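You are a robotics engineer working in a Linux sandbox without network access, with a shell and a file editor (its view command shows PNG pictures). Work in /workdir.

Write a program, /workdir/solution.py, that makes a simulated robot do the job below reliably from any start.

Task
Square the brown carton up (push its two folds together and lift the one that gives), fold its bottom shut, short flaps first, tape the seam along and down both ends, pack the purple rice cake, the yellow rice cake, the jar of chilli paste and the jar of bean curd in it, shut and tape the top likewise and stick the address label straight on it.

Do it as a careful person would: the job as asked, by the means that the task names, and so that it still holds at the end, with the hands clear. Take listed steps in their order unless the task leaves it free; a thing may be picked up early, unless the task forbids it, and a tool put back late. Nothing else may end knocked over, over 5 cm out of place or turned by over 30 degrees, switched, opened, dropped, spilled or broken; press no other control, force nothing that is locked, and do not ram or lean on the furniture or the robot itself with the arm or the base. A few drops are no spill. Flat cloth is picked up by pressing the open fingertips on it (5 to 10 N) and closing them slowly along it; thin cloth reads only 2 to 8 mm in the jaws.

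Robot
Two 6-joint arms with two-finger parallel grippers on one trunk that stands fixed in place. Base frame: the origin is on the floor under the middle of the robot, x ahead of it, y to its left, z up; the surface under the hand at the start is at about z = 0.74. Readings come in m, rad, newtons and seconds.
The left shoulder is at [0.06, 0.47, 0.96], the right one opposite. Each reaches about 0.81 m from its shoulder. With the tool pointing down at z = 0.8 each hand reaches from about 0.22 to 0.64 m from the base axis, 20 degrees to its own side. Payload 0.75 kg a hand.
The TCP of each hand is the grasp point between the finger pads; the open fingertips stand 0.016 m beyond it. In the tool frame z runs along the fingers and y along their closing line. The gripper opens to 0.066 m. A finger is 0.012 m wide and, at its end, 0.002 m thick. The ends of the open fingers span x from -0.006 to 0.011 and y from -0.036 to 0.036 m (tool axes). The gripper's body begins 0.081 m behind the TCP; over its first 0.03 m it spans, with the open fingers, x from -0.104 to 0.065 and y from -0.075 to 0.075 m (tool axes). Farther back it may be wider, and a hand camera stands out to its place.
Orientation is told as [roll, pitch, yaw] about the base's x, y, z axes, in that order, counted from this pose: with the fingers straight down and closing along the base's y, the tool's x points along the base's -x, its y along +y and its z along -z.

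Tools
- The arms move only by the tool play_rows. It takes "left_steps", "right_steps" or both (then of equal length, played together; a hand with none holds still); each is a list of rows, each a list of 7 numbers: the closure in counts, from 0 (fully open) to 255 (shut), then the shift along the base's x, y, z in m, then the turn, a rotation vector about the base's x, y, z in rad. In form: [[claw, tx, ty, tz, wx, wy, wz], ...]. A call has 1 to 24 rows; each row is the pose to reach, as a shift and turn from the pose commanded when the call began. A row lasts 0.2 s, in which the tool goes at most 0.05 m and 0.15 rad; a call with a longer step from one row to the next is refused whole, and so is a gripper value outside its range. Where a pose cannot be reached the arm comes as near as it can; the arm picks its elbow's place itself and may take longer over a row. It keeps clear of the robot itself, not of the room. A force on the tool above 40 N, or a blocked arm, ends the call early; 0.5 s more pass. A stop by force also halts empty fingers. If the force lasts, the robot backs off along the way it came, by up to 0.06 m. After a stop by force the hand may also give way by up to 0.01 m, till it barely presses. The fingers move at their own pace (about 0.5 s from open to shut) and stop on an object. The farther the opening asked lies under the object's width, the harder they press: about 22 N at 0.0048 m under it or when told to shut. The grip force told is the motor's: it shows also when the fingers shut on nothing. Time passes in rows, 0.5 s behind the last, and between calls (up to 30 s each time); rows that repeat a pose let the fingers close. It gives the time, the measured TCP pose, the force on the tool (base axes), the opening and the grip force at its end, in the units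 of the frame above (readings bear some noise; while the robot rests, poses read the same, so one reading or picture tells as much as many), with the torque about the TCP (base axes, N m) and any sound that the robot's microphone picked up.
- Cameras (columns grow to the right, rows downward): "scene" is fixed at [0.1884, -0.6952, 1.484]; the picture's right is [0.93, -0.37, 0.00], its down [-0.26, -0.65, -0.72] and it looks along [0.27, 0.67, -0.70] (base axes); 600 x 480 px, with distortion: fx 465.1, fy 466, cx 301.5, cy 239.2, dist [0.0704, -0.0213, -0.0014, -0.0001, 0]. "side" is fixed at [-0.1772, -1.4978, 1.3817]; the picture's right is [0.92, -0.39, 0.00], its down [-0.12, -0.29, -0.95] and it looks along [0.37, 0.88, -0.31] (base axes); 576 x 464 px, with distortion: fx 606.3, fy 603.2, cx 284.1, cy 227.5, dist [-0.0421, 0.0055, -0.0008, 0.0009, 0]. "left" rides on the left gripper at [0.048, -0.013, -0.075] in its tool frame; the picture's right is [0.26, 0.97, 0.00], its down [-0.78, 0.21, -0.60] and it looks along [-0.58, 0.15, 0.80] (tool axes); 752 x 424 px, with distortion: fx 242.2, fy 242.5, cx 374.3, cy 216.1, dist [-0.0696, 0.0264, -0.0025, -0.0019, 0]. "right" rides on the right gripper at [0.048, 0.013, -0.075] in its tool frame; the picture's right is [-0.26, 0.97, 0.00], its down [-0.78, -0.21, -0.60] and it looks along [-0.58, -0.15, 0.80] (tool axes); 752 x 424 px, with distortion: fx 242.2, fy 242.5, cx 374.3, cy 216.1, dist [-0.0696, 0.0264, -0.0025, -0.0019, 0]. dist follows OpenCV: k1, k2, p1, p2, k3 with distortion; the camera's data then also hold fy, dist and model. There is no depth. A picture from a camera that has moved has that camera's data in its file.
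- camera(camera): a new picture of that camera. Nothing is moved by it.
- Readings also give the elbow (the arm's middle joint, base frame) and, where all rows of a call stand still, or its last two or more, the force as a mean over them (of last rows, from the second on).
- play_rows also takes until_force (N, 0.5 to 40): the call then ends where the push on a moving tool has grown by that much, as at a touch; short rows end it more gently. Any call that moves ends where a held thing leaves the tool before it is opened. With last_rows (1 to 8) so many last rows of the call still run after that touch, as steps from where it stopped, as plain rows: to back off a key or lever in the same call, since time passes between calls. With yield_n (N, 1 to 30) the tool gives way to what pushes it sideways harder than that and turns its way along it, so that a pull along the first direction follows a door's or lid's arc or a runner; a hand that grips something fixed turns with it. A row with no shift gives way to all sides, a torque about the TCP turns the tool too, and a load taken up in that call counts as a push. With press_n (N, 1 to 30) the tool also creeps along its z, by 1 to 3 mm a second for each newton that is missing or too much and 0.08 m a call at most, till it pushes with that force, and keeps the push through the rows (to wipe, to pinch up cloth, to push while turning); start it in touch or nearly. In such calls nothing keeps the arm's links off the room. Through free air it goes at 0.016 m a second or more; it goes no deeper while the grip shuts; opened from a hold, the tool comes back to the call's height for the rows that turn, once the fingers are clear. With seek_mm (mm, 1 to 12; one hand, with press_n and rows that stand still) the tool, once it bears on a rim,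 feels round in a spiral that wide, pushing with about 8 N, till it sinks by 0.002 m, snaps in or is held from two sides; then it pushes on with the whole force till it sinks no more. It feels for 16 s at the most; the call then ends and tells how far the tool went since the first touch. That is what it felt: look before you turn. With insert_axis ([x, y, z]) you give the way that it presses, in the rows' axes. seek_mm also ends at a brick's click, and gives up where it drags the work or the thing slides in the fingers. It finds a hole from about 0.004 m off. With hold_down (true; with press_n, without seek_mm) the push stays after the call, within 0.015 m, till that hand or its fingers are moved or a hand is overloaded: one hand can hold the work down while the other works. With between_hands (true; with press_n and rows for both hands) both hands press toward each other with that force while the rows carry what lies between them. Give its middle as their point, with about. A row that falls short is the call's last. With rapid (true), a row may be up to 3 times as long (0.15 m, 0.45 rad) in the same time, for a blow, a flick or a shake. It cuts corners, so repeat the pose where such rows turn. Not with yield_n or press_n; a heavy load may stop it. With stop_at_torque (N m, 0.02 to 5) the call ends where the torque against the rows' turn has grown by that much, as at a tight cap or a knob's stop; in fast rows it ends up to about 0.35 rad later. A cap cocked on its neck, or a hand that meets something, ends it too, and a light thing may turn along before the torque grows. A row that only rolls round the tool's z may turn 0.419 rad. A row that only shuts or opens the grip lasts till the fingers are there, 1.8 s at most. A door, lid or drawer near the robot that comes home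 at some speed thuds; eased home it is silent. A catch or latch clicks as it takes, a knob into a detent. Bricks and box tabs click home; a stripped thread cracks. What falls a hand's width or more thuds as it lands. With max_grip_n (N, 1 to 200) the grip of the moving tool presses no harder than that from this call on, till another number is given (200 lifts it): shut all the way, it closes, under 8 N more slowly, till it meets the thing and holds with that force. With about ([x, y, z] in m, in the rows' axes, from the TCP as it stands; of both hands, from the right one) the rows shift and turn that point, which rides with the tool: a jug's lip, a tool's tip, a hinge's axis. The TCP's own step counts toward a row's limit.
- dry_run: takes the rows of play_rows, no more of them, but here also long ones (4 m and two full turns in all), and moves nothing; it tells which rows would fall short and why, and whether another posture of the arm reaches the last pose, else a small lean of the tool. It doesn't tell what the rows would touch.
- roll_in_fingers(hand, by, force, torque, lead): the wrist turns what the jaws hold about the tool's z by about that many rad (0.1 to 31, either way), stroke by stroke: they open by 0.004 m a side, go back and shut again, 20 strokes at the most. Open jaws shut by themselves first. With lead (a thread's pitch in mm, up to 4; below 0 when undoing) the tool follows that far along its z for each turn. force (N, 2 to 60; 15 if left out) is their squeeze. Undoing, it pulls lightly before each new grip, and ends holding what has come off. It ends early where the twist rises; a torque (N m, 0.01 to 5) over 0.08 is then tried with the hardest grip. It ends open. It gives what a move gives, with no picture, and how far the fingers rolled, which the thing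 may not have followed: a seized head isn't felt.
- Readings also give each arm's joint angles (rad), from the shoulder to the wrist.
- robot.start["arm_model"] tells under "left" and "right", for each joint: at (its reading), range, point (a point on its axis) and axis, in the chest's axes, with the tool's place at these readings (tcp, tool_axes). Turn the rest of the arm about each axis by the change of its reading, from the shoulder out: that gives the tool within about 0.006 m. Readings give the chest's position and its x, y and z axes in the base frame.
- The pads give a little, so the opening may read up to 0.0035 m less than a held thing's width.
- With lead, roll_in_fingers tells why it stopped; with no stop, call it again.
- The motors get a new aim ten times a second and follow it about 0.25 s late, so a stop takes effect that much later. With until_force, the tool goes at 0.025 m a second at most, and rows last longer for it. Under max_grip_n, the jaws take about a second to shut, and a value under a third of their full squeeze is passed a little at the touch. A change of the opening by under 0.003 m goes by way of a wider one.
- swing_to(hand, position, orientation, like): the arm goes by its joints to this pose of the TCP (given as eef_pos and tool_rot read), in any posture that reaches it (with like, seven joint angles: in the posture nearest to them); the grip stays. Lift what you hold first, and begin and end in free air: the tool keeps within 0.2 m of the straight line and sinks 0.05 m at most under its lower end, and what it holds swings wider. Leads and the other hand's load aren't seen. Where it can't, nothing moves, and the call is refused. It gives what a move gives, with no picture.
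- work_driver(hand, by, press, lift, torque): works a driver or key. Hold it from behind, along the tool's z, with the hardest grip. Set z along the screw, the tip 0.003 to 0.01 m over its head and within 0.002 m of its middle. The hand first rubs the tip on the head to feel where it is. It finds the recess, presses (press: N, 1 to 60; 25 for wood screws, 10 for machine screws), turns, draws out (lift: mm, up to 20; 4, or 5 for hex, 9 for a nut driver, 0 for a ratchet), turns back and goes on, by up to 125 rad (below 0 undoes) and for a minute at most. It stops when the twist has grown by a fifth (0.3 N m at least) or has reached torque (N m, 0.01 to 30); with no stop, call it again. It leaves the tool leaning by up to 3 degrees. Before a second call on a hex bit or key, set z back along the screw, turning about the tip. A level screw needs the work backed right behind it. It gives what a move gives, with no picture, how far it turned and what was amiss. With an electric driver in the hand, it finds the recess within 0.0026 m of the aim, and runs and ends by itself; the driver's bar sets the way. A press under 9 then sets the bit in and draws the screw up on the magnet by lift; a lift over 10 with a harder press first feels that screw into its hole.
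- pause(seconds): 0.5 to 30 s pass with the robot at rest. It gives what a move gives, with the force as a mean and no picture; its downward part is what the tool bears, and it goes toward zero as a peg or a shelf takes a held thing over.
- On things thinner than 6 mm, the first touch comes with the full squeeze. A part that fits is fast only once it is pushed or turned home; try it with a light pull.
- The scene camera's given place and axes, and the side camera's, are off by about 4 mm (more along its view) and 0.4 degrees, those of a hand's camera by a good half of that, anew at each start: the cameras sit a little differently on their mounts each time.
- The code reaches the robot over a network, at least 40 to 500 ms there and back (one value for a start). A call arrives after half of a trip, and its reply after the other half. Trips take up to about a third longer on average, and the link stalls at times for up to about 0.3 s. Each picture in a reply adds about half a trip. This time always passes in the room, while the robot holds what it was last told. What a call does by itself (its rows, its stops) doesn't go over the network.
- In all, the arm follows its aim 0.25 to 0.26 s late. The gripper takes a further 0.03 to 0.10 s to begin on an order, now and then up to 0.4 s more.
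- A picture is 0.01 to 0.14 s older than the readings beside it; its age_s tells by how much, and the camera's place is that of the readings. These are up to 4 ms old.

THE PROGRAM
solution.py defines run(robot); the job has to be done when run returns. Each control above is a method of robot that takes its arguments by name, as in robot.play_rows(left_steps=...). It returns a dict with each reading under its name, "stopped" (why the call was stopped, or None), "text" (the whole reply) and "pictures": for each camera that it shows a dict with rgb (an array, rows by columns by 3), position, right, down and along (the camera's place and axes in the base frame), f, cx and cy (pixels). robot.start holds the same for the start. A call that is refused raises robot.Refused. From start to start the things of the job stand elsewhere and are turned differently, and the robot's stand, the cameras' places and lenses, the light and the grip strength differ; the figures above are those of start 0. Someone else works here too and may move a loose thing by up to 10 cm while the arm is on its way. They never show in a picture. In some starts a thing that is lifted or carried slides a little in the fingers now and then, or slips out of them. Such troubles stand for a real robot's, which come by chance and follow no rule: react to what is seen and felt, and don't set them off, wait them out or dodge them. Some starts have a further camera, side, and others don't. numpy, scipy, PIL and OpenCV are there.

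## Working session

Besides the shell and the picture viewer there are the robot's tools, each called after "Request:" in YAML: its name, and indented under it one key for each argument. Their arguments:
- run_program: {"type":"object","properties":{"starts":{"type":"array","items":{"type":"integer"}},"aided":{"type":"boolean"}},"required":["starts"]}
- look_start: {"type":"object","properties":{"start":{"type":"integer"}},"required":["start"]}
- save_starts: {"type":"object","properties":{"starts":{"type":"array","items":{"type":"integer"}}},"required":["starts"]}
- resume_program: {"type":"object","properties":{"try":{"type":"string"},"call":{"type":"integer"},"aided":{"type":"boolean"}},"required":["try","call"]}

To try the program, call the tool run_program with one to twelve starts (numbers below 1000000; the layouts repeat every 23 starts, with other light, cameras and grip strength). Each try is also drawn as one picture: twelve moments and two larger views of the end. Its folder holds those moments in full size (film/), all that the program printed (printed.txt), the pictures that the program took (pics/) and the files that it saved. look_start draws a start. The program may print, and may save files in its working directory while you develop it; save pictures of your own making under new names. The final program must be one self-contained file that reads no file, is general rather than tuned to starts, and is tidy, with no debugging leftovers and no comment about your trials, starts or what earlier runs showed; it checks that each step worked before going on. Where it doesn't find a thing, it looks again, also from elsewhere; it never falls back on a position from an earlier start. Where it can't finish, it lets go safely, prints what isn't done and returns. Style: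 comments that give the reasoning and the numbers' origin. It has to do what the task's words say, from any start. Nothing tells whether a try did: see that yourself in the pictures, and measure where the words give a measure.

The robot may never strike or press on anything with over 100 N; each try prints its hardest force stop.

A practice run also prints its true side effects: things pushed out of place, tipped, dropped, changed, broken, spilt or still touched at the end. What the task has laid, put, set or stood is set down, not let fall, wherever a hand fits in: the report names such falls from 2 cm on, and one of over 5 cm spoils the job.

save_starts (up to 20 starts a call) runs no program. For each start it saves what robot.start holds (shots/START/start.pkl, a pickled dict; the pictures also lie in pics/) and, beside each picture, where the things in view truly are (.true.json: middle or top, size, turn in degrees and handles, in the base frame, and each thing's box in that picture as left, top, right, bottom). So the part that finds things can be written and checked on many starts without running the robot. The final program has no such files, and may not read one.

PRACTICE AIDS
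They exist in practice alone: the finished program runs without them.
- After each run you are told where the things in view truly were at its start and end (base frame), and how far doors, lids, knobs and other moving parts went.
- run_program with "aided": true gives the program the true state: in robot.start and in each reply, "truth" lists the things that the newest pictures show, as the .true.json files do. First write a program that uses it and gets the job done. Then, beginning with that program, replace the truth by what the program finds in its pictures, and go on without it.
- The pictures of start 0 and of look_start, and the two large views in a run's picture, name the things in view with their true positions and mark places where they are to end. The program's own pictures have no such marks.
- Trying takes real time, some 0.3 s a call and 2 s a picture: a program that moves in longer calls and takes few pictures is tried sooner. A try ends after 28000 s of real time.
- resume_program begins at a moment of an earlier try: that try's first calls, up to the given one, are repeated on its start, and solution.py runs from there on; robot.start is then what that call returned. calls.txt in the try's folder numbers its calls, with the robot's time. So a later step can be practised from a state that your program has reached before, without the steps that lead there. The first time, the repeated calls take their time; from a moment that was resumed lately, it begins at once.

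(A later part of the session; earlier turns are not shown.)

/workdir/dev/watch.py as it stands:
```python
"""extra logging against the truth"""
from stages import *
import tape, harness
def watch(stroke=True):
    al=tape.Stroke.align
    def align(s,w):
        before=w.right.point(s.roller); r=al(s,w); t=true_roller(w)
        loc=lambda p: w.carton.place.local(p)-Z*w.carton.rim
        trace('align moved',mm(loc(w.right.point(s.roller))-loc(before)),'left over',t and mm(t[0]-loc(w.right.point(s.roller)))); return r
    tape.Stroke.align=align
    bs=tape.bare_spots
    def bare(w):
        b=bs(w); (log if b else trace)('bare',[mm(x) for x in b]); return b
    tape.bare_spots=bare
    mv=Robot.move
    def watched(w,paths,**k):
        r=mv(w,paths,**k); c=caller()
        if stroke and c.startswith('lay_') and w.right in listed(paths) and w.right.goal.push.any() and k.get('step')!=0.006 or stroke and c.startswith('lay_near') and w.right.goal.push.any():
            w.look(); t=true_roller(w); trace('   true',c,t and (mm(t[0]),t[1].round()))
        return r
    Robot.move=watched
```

```bash
cd /workdir; cat solution.py; wc -l src/*.py dev/*.py; ls runs | tail -12
```

```text
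import sys; sys.path.insert(0,'/workdir/dev')
from watch import *
def run(robot):
    watch()
    run_stages(robot,STAGES,Worker)
   240 src/core.py
   257 src/eyes.py
   161 src/fold.py
   162 src/goods.py
    44 src/job.py
    59 src/label.py
   147 src/motion.py
    58 src/pack.py
   204 src/room.py
   178 src/sight.py
   193 src/square.py
   221 src/tape.py
    21 dev/cam.py
    25 dev/chroma.py
    63 dev/dbg.py
    84 dev/dry.py
     6 dev/ed.py
    59 dev/exp_tape_top.py
    25 dev/fitarm.py
    26 dev/flip3.py
    16 dev/flipik.py
    31 dev/handerr.py
   129 dev/harness.py
    53 dev/kin.py
    24 dev/layouts.py
   131 dev/lib.py
    18 dev/m.py
    37 dev/margins.py
    11 dev/orthos.py
    19 dev/overlay.py
    18 dev/show.py
     4 dev/stages.py
    37 dev/steps.py
    24 dev/stroke.py
    12 dev/t_flat.py
    25 dev/t_survey.py
     0 dev/tail.py
    23 dev/topview.py
    15 dev/truth.py
    30 dev/vis.py
    21 dev/watch.py
  2911 total
069_start1
069_start16
069_start3
069_start4
070_start11
070_start2
070_start3
070_start7
071_start11
071_start16
071_start3
071_start4
```

Request:
run_program:
  starts: [3,4,16,11,1]
  aided: true

```text
start 3: the program ran to its end; ended at 805 s after 481 calls; force stops 0; side effects: none; picture: runs/072_start3/film.png
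truly, at the start (base frame, m): brown carton middle [0.46, -0.015, 0.742], turned -90.0 degrees; purple rice cake middle [0.385, 0.185, 0.758], turned -87.0 degrees; brown carton inside top [0.41, -0.015, 0.828], turned -90.0 degrees; yellow rice cake middle [0.373, 0.288, 0.758], turned 73.0 degrees; jar of chilli paste middle [0.515, 0.172, 0.769], turned -90.0 degrees; jar of bean curd middle [0.663, 0.153, 0.769], turned -59.0 degrees; address label middle [0.565, 0.285, 0.815], turned -90.0 degrees; brown carton front bottom flap middle [0.361, -0.015, 0.742], turned to 0.0 degrees (shut 90.0, open 0.0); brown carton left bottom flap middle [0.365, 0.02, 0.749], turned to 0.0 degrees (shut 90.0, open 0.0); brown carton back bottom flap middle [0.361, -0.185, 0.752], turned to 0.0 degrees (shut 90.0, open 0.0); label feeder middle [0.591, 0.285, 0.777], turned -90.0 degrees; brown carton right bottom flap middle [0.365, -0.22, 0.745], turned to -0.0 degrees (shut 90.0, open 0.0); brown carton left wall middle [0.46, 0.02, 0.749], turned to 2.0 degrees (shut 90.0, open 0.0); brown carton back wall middle [0.46, -0.185, 0.752], turned to 178.0 degrees (shut 90.0, open 0.0); brown carton right wall middle [0.46, -0.22, 0.745], turned to 2.0 degrees (shut 90.0, open 0.0); brown carton front top flap middle [0.559, -0.015, 0.742], turned to 0.0 degrees (shut 90.0, open 0.0)
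truly, at the end (base frame, m): brown carton middle [0.332, -0.142, 0.881], turned -30.0 degrees; purple rice cake middle [0.419, 0.419, 0.758], turned -122.0 degrees; brown carton inside top [0.375, -0.067, 0.931], turned -30.0 degrees; yellow rice cake middle [0.373, 0.288, 0.758], turned 73.0 degrees; jar of chilli paste middle [0.561, 0.436, 0.769], turned -122.0 degrees; jar of bean curd middle [0.487, 0.493, 0.769], turned -58.0 degrees; address label middle [0.565, 0.285, 0.815], turned -90.0 degrees; brown carton right bottom flap middle [0.446, -0.106, 0.932], turned to 91.8 degrees (shut 90.0, open 0.0); brown carton left bottom flap middle [0.308, -0.03, 0.929], turned to 95.5 degrees (shut 90.0, open 0.0); brown carton left wall middle [0.272, -0.007, 0.881], turned to 88.2 degrees (shut 90.0, open 0.0); brown carton right wall middle [0.483, -0.128, 0.881], turned to 88.2 degrees (shut 90.0, open 0.0); brown carton front bottom flap middle [0.353, -0.104, 0.937], turned to 90.4 degrees (shut 90.0, open 0.0); brown carton back bottom flap middle [0.401, -0.031, 0.937], turned to 90.3 degrees (shut 90.0, open 0.0); brown carton back wall middle [0.423, 0.006, 0.881], turned to 91.8 degrees (shut 90.0, open 0.0); brown carton left top flap middle [0.272, -0.007, 0.787], turned to 0.0 degrees (shut 90.0, open 0.0); brown carton right top flap middle [0.483, -0.129, 0.787], turned to 0.0 degrees (shut 90.0, open 0.0)
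truly, parts that move: brown carton front bottom flap turns from 90 (shut) to 0 (open) degrees: 0 at the start, -0.7 to 90.4 on the way, 90.4 at the end; brown carton left bottom flap turns from 90 (shut) to 0 (open) degrees: 0 at the start, -5.3 to 158.5 on the way, 95.5 at the end; brown carton back bottom flap turns from 90 (shut) to 0 (open) degrees: 0 at the start, 0 to 90.4 on the way, 90.3 at the end; brown carton right bottom flap turns from 90 (shut) to 0 (open) degrees: -0 at the start, -3.4 to 149.4 on the way, 91.8 at the end; brown carton left wall turns from 90 (shut) to 0 (open) degrees: 2 at the start, 2 to 135 on the way, 88.2 at the end; brown carton back wall turns from 90 (shut) to 0 (open) degrees: 178 at the start, 45 to 178 on the way, 91.8 at the end; brown carton right wall turns from 90 (shut) to 0 (open) degrees: 2 at the start, 2 to 135 on the way, 88.2 at the end; brown carton front top flap turns from 90 (shut) to 0 (open) degrees: 0 at the start, -0.3 to 5.2 on the way, 0.7 at the end
survey@7 clear@38  105 (part_the_layers:81) the carton's layers did not part
 150 (part_the_layers:81) the carton's layers did not part
 196 (part_the_layers:81) the carton's layers did not part
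square@192 stand@206 bottom@234  383 find tape gun [ 0.48 -0.42 14.23] err 1,22,3 109/0.83
 385 find tape gun [ 0.48 -0.42 14.39] err 1,23,3 95/0.73
 390 find tape gun [ 0.48 -0.43 14.37] err 2,21,3 132/0.95
 512 bare ['-122,-12']
 512 (tape_shut:221) the tape leaves a part of the seam bare
 512 FAILED in tape1  tape:221
 533 find tape gun [ 0.49 -0.42 15.1 ] err -1,25,4 110/0.81
 536 find tape gun [ 0.49 -0.42 15.32] err 0,23,4 132/0.94
 656 bare ['-122,-12']
 656 (tape_shut:221) the tape leaves a part of the seam bare
 656 FAILED in tape1  tape:221
 678 find tape gun [ 0.49 -0.42 16.61] err 0,25,5 105/0.77
 681 find tape gun [ 0.49 -0.43 16.03] err 0,23,4 132/0.93
 803 bare ['-122,-12']
 803 (tape_shut:221) the tape leaves a part of the seam bare
 803 FAILED in tape1  tape:221

start 4: the program ran to its end; ended at 1306 s after 693 calls; force stops 0; side effects: none; picture: runs/072_start4/film.png
truly, at the start (base frame, m): brown carton middle [0.315, -0.032, 0.742], turned -79.0 degrees; purple rice cake middle [0.32, 0.197, 0.758], turned -88.0 degrees; brown carton inside top [0.266, -0.041, 0.828], turned -79.0 degrees; yellow rice cake middle [0.268, 0.28, 0.758], turned -94.0 degrees; jar of chilli paste middle [0.431, 0.214, 0.769], turned -72.0 degrees; jar of bean curd middle [0.321, 0.364, 0.769], turned 152.0 degrees; address label middle [0.472, 0.325, 0.815], turned -90.0 degrees; brown carton left wall middle [0.308, 0.003, 0.749], turned to 2.0 degrees (shut 90.0, open 0.0); brown carton left top flap middle [0.402, 0.021, 0.749], turned to 0.0 degrees (shut 90.0, open 0.0); brown carton front top flap middle [0.412, -0.013, 0.742], turned to 0.0 degrees (shut 90.0, open 0.0); brown carton left bottom flap middle [0.215, -0.015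, 0.749], turned to 0.0 degrees (shut 90.0, open 0.0); brown carton front bottom flap middle [0.218, -0.05, 0.742], turned to 0.0 degrees (shut 90.0, open 0.0); brown carton back wall middle [0.348, -0.198, 0.752], turned to 178.0 degrees (shut 90.0, open 0.0); brown carton back top flap middle [0.445, -0.179, 0.752], turned to 0.0 degrees (shut 90.0, open 0.0); brown carton right wall middle [0.354, -0.233, 0.745], turned to 2.0 degrees (shut 90.0, open 0.0); label feeder middle [0.498, 0.325, 0.777], turned -90.0 degrees
truly, at the end (base frame, m): brown carton middle [0.346, -0.083, 0.797], turned 147.0 degrees; purple rice cake middle [0.341, -0.034, 0.765], turned -123.0 degrees; brown carton inside top [0.394, -0.011, 0.748], turned 147.0 degrees; yellow rice cake middle [0.386, 0.035, 0.765], turned -126.0 degrees; jar of chilli paste middle [0.444, -0.093, 0.776], turned -153.0 degrees; jar of bean curd middle [0.474, -0.028, 0.776], turned -140.0 degrees; address label middle [0.418, 0.022, 0.855], turned -129.0 degrees; red tape gun middle [0.444, -0.413, 0.769], turned 26.0 degrees; label feeder middle [0.498, 0.325, 0.777], turned -90.0 degrees; brown carton front top flap middle [0.37, -0.047, 0.853], turned to 90.1 degrees (shut 90.0, open 0.0); brown carton right top flap middle [0.328, 0.033, 0.849], turned to 90.0 degrees (shut 90.0, open 0.0); brown carton right wall middle [0.291, 0.057, 0.797], turned to 89.5 degrees (shut 90.0, open 0.0); brown carton left top flap middle [0.459, -0.053, 0.849], turned to 90.0 degrees (shut 90.0, open 0.0)
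truly, parts that move: brown carton left wall turns from 90 (shut) to 0 (open) degrees: 2 at the start, 2 to 135 on the way, 89.5 at the end; brown carton left top flap turns from 90 (shut) to 0 (open) degrees: 0 at the start, 0 to 112.5 on the way, 90 at the end; brown carton front top flap turns from 90 (shut) to 0 (open) degrees: 0 at the start, -49 to 90.3 on the way, 90.1 at the end; brown carton left bottom flap turns from 90 (shut) to 0 (open) degrees: 0 at the start, -0.7 to 152.7 on the way, 89.7 at the end; brown carton front bottom flap turns from 90 (shut) to 0 (open) degrees: 0 at the start, -5.1 to 90.4 on the way, 90 at the end; brown carton back wall turns from 90 (shut) to 0 (open) degrees: 178 at the start, 45 to 178 on the way, 90.5 at the end; brown carton back top flap turns from 90 (shut) to 0 (open) degrees: 0 at the start, -44 to 90.3 on the way, 90.3 at the end; brown carton right wall turns from 90 (shut) to 0 (open) degrees: 2 at the start, 2 to 135 on the way, 89.5 at the end
survey@7 clear@39 square@85 stand@101 bottom@145  289 find tape gun [ 0.45 -0.43 22.01] err 11,-18,-3 127/0.85
 292 find tape gun [ 0.45 -0.43 22.45] err 13,-15,-3 111/0.80
 297 find tape gun [ 0.45 -0.43 23.21] err 10,-13,-2 134/0.96
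 431 bare ['-122,-12']
 431 (tape_shut:221) the tape leaves a part of the seam bare
 431 FAILED in tape1  tape:221
 454 find tape gun [ 0.47 -0.43 23.71] err 17,-19,-2 128/0.89
 457 find tape gun [ 0.46 -0.43 24.27] err 14,-14,-2 102/0.77
 461 find tape gun [ 0.46 -0.42 24.68] err 10,-13,-1 134/0.96
tape1@320 over@347 pack@419 top@448  888 find tape gun [ 0.47 -0.43 23.67] err 16,-20,-2 130/0.94
 891 find tape gun [ 0.47 -0.42 24.  ] err 15,-16,-2 102/0.82
 895 find tape gun [ 0.46 -0.42 24.03] err 10,-14,-2 130/0.97
 909 ! take_gun:56 stopped in row 8 (right hand): the held thing left the tool; the commanded pose is now the measured one
 909 (take_gun:56) the right hand lost what it held
 909 FAILED in tape2  tape:217 tape:56
 938 find tape gun [ 0.47 -0.42 24.89] err 13,-13,-2 49/0.60
 941 find tape gun [ 0.47 -0.42 25.08] err 12,-13,-2 109/0.83
 944 find tape gun [ 0.46 -0.42 25.75] err 10,-12,-1 134/0.96
1076 bare ['122,-12', '122,-30', '122,-46']
1076 (tape_shut:221) the tape leaves a part of the seam bare
1076 FAILED in tape2  tape:221
1099 find tape gun [ 0.47 -0.43 24.29] err 17,-19,-3 121/0.85
1101 find tape gun [ 0.46 -0.43 24.35] err 14,-15,-3 98/0.80
1107 find tape gun [ 0.46 -0.43 25.04] err 10,-13,-2 133/0.97
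tape2@652 label@693

start 16: the program ran to its end; ended at 596 s after 353 calls; force stops 0; side effects: pc carton back bottom is still touched; pc gun is still touched; picture: runs/072_start16/film.png
truly, at the start (base frame, m): brown carton middle [0.41, -0.015, 0.742], turned -90.0 degrees; purple rice cake middle [0.335, 0.185, 0.758], turned -87.0 degrees; brown carton inside top [0.36, -0.015, 0.828], turned -90.0 degrees; yellow rice cake middle [0.302, 0.298, 0.758], turned -35.0 degrees; jar of chilli paste middle [0.42, 0.278, 0.769], turned 174.0 degrees; jar of bean curd middle [0.616, 0.156, 0.769], turned 180.0 degrees; address label middle [0.515, 0.285, 0.815], turned -90.0 degrees; brown carton left bottom flap middle [0.315, 0.02, 0.749], turned to 0.0 degrees (shut 90.0, open 0.0); brown carton front bottom flap middle [0.311, -0.015, 0.742], turned to 0.0 degrees (shut 90.0, open 0.0); brown carton left wall middle [0.41, 0.02, 0.749], turned to 2.0 degrees (shut 90.0, open 0.0); brown carton back bottom flap middle [0.311, -0.185, 0.752], turned to 0.0 degrees (shut 90.0, open 0.0); brown carton back wall middle [0.41, -0.185, 0.752], turned to 178.0 degrees (shut 90.0, open 0.0); brown carton left top flap middle [0.505, 0.02, 0.749], turned to 0.0 degrees (shut 90.0, open 0.0); brown carton front top flap middle [0.509, -0.015, 0.742], turned to 0.0 degrees (shut 90.0, open 0.0); brown carton right bottom flap middle [0.315, -0.22, 0.745], turned to -0.0 degrees (shut 90.0, open 0.0); brown carton right wall middle [0.41, -0.22, 0.745], turned to 2.0 degrees (shut 90.0, open 0.0)
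truly, at the end (base frame, m): brown carton middle [0.38, -0.19, 0.881], turned -22.0 degrees; purple rice cake middle [0.399, 0.427, 0.758], turned -62.0 degrees; brown carton inside top [0.414, -0.11, 0.931], turned -22.0 degrees; yellow rice cake middle [0.302, 0.298, 0.758], turned -35.0 degrees; jar of chilli paste middle [0.42, 0.278, 0.769], turned 174.0 degrees; jar of bean curd middle [0.616, 0.156, 0.769], turned 180.0 degrees; address label middle [0.515, 0.285, 0.815], turned -90.0 degrees; brown carton back bottom flap middle [0.435, -0.072, 0.937], turned to 90.4 degrees (shut 90.0, open 0.0); brown carton back wall middle [0.452, -0.032, 0.881], turned to 91.9 degrees (shut 90.0, open 0.0); red tape gun middle [0.225, -0.017, 1.037], turned -28.0 degrees; brown carton right bottom flap middle [0.489, -0.14, 0.93], turned to 94.2 degrees (shut 90.0, open 0.0); brown carton front bottom flap middle [0.397, -0.15, 0.937], turned to 90.3 degrees (shut 90.0, open 0.0); brown carton left bottom flap middle [0.343, -0.082, 0.931], turned to 92.4 degrees (shut 90.0, open 0.0); brown carton right wall middle [0.529, -0.158, 0.881], turned to 88.1 degrees (shut 90.0, open 0.0); brown carton left wall middle [0.303, -0.065, 0.881], turned to 88.1 degrees (shut 90.0, open 0.0); brown carton back top flap middle [0.452, -0.032, 0.783], turned to 0.0 degrees (shut 90.0, open 0.0)
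truly, parts that move: brown carton left bottom flap turns from 90 (shut) to 0 (open) degrees: 0 at the start, -3.8 to 153.6 on the way, 92.4 at the end; brown carton front bottom flap turns from 90 (shut) to 0 (open) degrees: 0 at the start, -2.6 to 90.4 on the way, 90.3 at the end; brown carton left wall turns from 90 (shut) to 0 (open) degrees: 2 at the start, 2 to 135 on the way, 88.1 at the end; brown carton back bottom flap turns from 90 (shut) to 0 (open) degrees: 0 at the start, 0 to 90.4 on the way, 90.4 at the end; brown carton back wall turns from 90 (shut) to 0 (open) degrees: 178 at the start, 45 to 178 on the way, 91.9 at the end; brown carton left top flap turns from 90 (shut) to 0 (open) degrees: 0 at the start, 0 to 0 on the way, 0 at the end; brown carton front top flap turns from 90 (shut) to 0 (open) degrees: 0 at the start, -1.5 to 1.4 on the way, 1.4 at the end; brown carton right bottom flap turns from 90 (shut) to 0 (open) degrees: -0 at the start, -2.4 to 157 on the way, 94.2 at the end
survey@7 clear@19 square@65 stand@79 bottom@119  224 find tape gun [ 0.44 -0.44  8.46] err 11,-13,-2 116/0.82
 226 find tape gun [ 0.43 -0.44  9.05] err 8,-11,-1 103/0.79
 355 bare ['-122,-46']
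 355 (tape_shut:221) the tape leaves a part of the seam bare
 355 FAILED in tape1  tape:221
 376 find tape gun [ 0.44 -0.43 10.53] err 8,-9,-0 113/0.81
 497 bare ['-122,-46']
 497 (tape_shut:221) the tape leaves a part of the seam bare
 497 FAILED in tape1  tape:221
 518 find tape gun [ 0.44 -0.43 10.41] err 9,-10,-1 113/0.80
 596 (lay_near_wall:162) a hand finds nothing to bear on
 596 FAILED in tape1  tape:218 tape:181 tape:162

start 11: the program ran to its end; ended at 711 s after 405 calls; force stops 0; side effects: none; picture: runs/072_start11/film.png
truly, at the start (base frame, m): purple rice cake middle [0.327, 0.215, 0.758], turned 73.0 degrees; brown carton inside top [0.307, -0.025, 0.828], turned -72.0 degrees; yellow rice cake middle [0.289, 0.351, 0.758], turned 104.0 degrees; jar of chilli paste middle [0.463, 0.211, 0.769], turned 165.0 degrees; jar of bean curd middle [0.542, 0.175, 0.769], turned 178.0 degrees; address label middle [0.523, 0.341, 0.815], turned -84.0 degrees; brown carton left wall middle [0.344, 0.023, 0.749], turned to 2.0 degrees (shut 90.0, open 0.0); brown carton left top flap middle [0.434, 0.052, 0.749], turned to 0.0 degrees (shut 90.0, open 0.0); brown carton left bottom flap middle [0.253, -0.005, 0.749], turned to 0.0 degrees (shut 90.0, open 0.0); brown carton front top flap middle [0.449, 0.02, 0.742], turned to 0.0 degrees (shut 90.0, open 0.0); brown carton front bottom flap middle [0.26, -0.04, 0.742], turned to 0.0 degrees (shut 90.0, open 0.0); label feeder middle [0.549, 0.343, 0.777], turned -84.0 degrees; brown carton back wall middle [0.406, -0.172, 0.752], turned to 178.0 degrees (shut 90.0, open 0.0); brown carton back top flap middle [0.5, -0.142, 0.752], turned to 0.0 degrees (shut 90.0, open 0.0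); brown carton back bottom flap middle [0.312, -0.202, 0.752], turned to 0.0 degrees (shut 90.0, open 0.0); brown carton right wall middle [0.417, -0.206, 0.745], turned to 2.0 degrees (shut 90.0, open 0.0)
truly, at the end (base frame, m): brown carton middle [0.349, -0.149, 0.881], turned -32.0 degrees; purple rice cake middle [0.327, 0.215, 0.758], turned 73.0 degrees; brown carton inside top [0.394, -0.075, 0.931], turned -32.0 degrees; yellow rice cake middle [0.359, 0.339, 0.758], turned 60.0 degrees; jar of chilli paste middle [0.394, 0.447, 0.769], turned 131.0 degrees; jar of bean curd middle [0.542, 0.175, 0.769], turned 178.0 degrees; address label middle [0.523, 0.341, 0.815], turned -84.0 degrees; brown carton right bottom flap middle [0.465, -0.116, 0.932], turned to 91.9 degrees (shut 90.0, open 0.0); brown carton left bottom flap middle [0.329, -0.036, 0.932], turned to 92.2 degrees (shut 90.0, open 0.0); brown carton right wall middle [0.501, -0.14, 0.881], turned to 87.8 degrees (shut 90.0, open 0.0); brown carton left wall middle [0.293, -0.012, 0.881], turned to 87.8 degrees (shut 90.0, open 0.0); brown carton front bottom flap middle [0.371, -0.112, 0.937], turned to 89.8 degrees (shut 90.0, open 0.0); brown carton back bottom flap middle [0.422, -0.041, 0.937], turned to 90.3 degrees (shut 90.0, open 0.0); brown carton back wall middle [0.445, -0.004, 0.881], turned to 92.2 degrees (shut 90.0, open 0.0); brown carton right top flap middle [0.501, -0.14, 0.787], turned to 0.0 degrees (shut 90.0, open 0.0); brown carton left top flap middle [0.293, -0.012, 0.787], turned to 0.0 degrees (shut 90.0, open 0.0)
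truly, parts that move: brown carton left wall turns from 90 (shut) to 0 (open) degrees: 2 at the start, 2 to 135 on the way, 87.8 at the end; brown carton left top flap turns from 90 (shut) to 0 (open) degrees: 0 at the start, 0 to 0 on the way, 0 at the end; brown carton left bottom flap turns from 90 (shut) to 0 (open) degrees: 0 at the start, -4.4 to 153.3 on the way, 92.2 at the end; brown carton front top flap turns from 90 (shut) to 0 (open) degrees: 0 at the start, -1 to 3.1 on the way, 0.2 at the end; brown carton front bottom flap turns from 90 (shut) to 0 (open) degrees: 0 at the start, 0 to 90.3 on the way, 89.8 at the end; brown carton back wall turns from 90 (shut) to 0 (open) degrees: 178 at the start, 45 to 178 on the way, 92.2 at the end; brown carton back top flap turns from 90 (shut) to 0 (open) degrees: 0 at the start, -1 to 2.5 on the way, 1.4 at the end; brown carton back bottom flap turns from 90 (shut) to 0 (open) degrees: 0 at the start, -0.4 to 90.3 on the way, 90.3 at the end
survey@7 clear@28   87 (part_the_layers:81) the carton's layers did not part
square@108 stand@122 bottom@154  284 find tape gun [ 0.51 -0.36 -6.39] err 7,18,4 100/0.78
 287 find tape gun [ 0.51 -0.36 -7.02] err 9,18,3 95/0.81
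 290 find tape gun [ 0.51 -0.36 -5.38] err 9,16,5 133/0.96
 414 bare ['-122,-12', '-122,-30']
 414 (tape_shut:221) the tape leaves a part of the seam bare
 414 FAILED in tape1  tape:221
 436 find tape gun [ 0.52 -0.37 -3.12] err 8,13,3 111/0.86
 440 find tape gun [ 0.52 -0.36 -2.69] err 7,17,3 131/0.94
 563 bare ['-122,-12']
 563 (tape_shut:221) the tape leaves a part of the seam bare
 563 FAILED in tape1  tape:221
 583 find tape gun [ 0.52 -0.36 -4.86] err 8,18,3 107/0.84
 586 find tape gun [ 0.52 -0.36 -4.85] err 8,17,3 130/0.92
 708 bare ['-122,-12']
 708 (tape_shut:221) the tape leaves a part of the seam bare
 708 FAILED in tape1  tape:221

start 1: the program ran to its end; ended at 463 s after 308 calls; force stops 0; side effects: none; picture: runs/072_start1/film.png
truly, at the start (base frame, m): brown carton middle [0.49, -0.014, 0.742], turned -104.0 degrees; purple rice cake middle [0.335, 0.185, 0.758], turned -87.0 degrees; brown carton inside top [0.442, -0.001, 0.828], turned -104.0 degrees; yellow rice cake middle [0.326, 0.344, 0.758], turned 178.0 degrees; jar of chilli paste middle [0.465, 0.172, 0.769], turned -90.0 degrees; jar of bean curd middle [0.539, 0.163, 0.769], turned -117.0 degrees; address label middle [0.515, 0.285, 0.815], turned -90.0 degrees; brown carton back bottom flap middle [0.352, -0.154, 0.752], turned to 0.0 degrees (shut 90.0, open 0.0); brown carton front bottom flap middle [0.394, 0.011, 0.742], turned to 0.0 degrees (shut 90.0, open 0.0); brown carton right bottom flap middle [0.347, -0.189, 0.745], turned to -0.0 degrees (shut 90.0, open 0.0); brown carton left bottom flap middle [0.406, 0.044, 0.749], turned to 0.0 degrees (shut 90.0, open 0.0); brown carton back wall middle [0.447, -0.178, 0.752], turned to 178.0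 degrees (shut 90.0, open 0.0); brown carton right wall middle [0.439, -0.213, 0.745], turned to 2.0 degrees (shut 90.0, open 0.0); brown carton left wall middle [0.498, 0.02, 0.749], turned to 2.0 degrees (shut 90.0, open 0.0); label feeder middle [0.541, 0.285, 0.777], turned -90.0 degrees; brown carton back top flap middle [0.543, -0.203, 0.752], turned to 0.0 degrees (shut 90.0, open 0.0)
truly, at the end (base frame, m): brown carton middle [0.327, -0.139, 0.881], turned -39.0 degrees; purple rice cake middle [0.445, 0.442, 0.758], turned -97.0 degrees; brown carton inside top [0.382, -0.072, 0.931], turned -39.0 degrees; yellow rice cake middle [0.326, 0.344, 0.758], turned 178.0 degrees; jar of chilli paste middle [0.38, 0.212, 0.769], turned -157.0 degrees; jar of bean curd middle [0.582, 0.438, 0.769], turned -119.0 degrees; address label middle [0.515, 0.285, 0.815], turned -90.0 degrees; brown carton front bottom flap middle [0.349, -0.112, 0.963], turned to 53.4 degrees (shut 90.0, open 0.0); brown carton left bottom flap middle [0.322, -0.026, 0.931], turned to 93.4 degrees (shut 90.0, open 0.0); brown carton back bottom flap middle [0.42, -0.035, 0.963], turned to 52.8 degrees (shut 90.0, open 0.0); brown carton left wall middle [0.29, 0.003, 0.881], turned to 87.7 degrees (shut 90.0, open 0.0); brown carton right bottom flap middle [0.447, -0.122, 0.932], turned to 92.0 degrees (shut 90.0, open 0.0); brown carton back wall middle [0.442, -0.009, 0.881], turned to 92.3 degrees (shut 90.0, open 0.0); brown carton right wall middle [0.479, -0.151, 0.881], turned to 87.7 degrees (shut 90.0, open 0.0); brown carton left top flap middle [0.29, 0.003, 0.787], turned to 0.0 degrees (shut 90.0, open 0.0); brown carton front top flap middle [0.328, -0.139, 0.783],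 turned to 1.4 degrees (shut 90.0, open 0.0)
truly, parts that move: brown carton back bottom flap turns from 90 (shut) to 0 (open) degrees: 0 at the start, 0 to 90.3 on the way, 52.8 at the end; brown carton front bottom flap turns from 90 (shut) to 0 (open) degrees: 0 at the start, -0.7 to 90.4 on the way, 53.4 at the end; brown carton right bottom flap turns from 90 (shut) to 0 (open) degrees: -0 at the start, -2.1 to 153 on the way, 92 at the end; brown carton left bottom flap turns from 90 (shut) to 0 (open) degrees: 0 at the start, -2.5 to 155.1 on the way, 93.4 at the end; brown carton back wall turns from 90 (shut) to 0 (open) degrees: 178 at the start, 45 to 178 on the way, 92.3 at the end; brown carton right wall turns from 90 (shut) to 0 (open) degrees: 2 at the start, 2 to 135 on the way, 87.7 at the end; brown carton left wall turns from 90 (shut) to 0 (open) degrees: 2 at the start, 2 to 135 on the way, 87.7 at the end; brown carton back top flap turns from 90 (shut) to 0 (open) degrees: 0 at the start, -2.5 to 2.5 on the way, -0.2 at the end
survey@7   17 find purple rice cake [0.33 0.18 6.94] err -9,-8,4 148/1.00
  35 find jar of chilli paste [0.45 0.19 4.71] err -5,-15,0 118/1.00
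clear@41  105 (part_the_layers:81) the carton's layers did not part
 147 (part_the_layers:81) the carton's layers did not part
 190 (part_the_layers:81) the carton's layers did not part
square@191 stand@205 bottom@238  374 find tape gun [ 0.43 -0.43 13.58] err 12,8,6 125/0.91
 380 find tape gun [ 0.43 -0.42 14.71] err 5,15,7 139/0.99
 420 ! lay_far_wall:141 stopped in row 6 (right hand): the held thing left the tool; the commanded pose is now the measured one
 420 (lay_far_wall:141) the right hand lost what it held
 420 FAILED in tape1  tape:218 tape:179 tape:141
 440 find tape gun NOT FOUND [  0.697  -0.333 130.   ]
 450 (way_up_from:24) the gun lies out of reach
 450 FAILED in tape1  tape:217 tape:36 tape:24
 461 (way_up_from:24) the gun lies out of reach
 461 FAILED in tape1  tape:217 tape:36 tape:24
```

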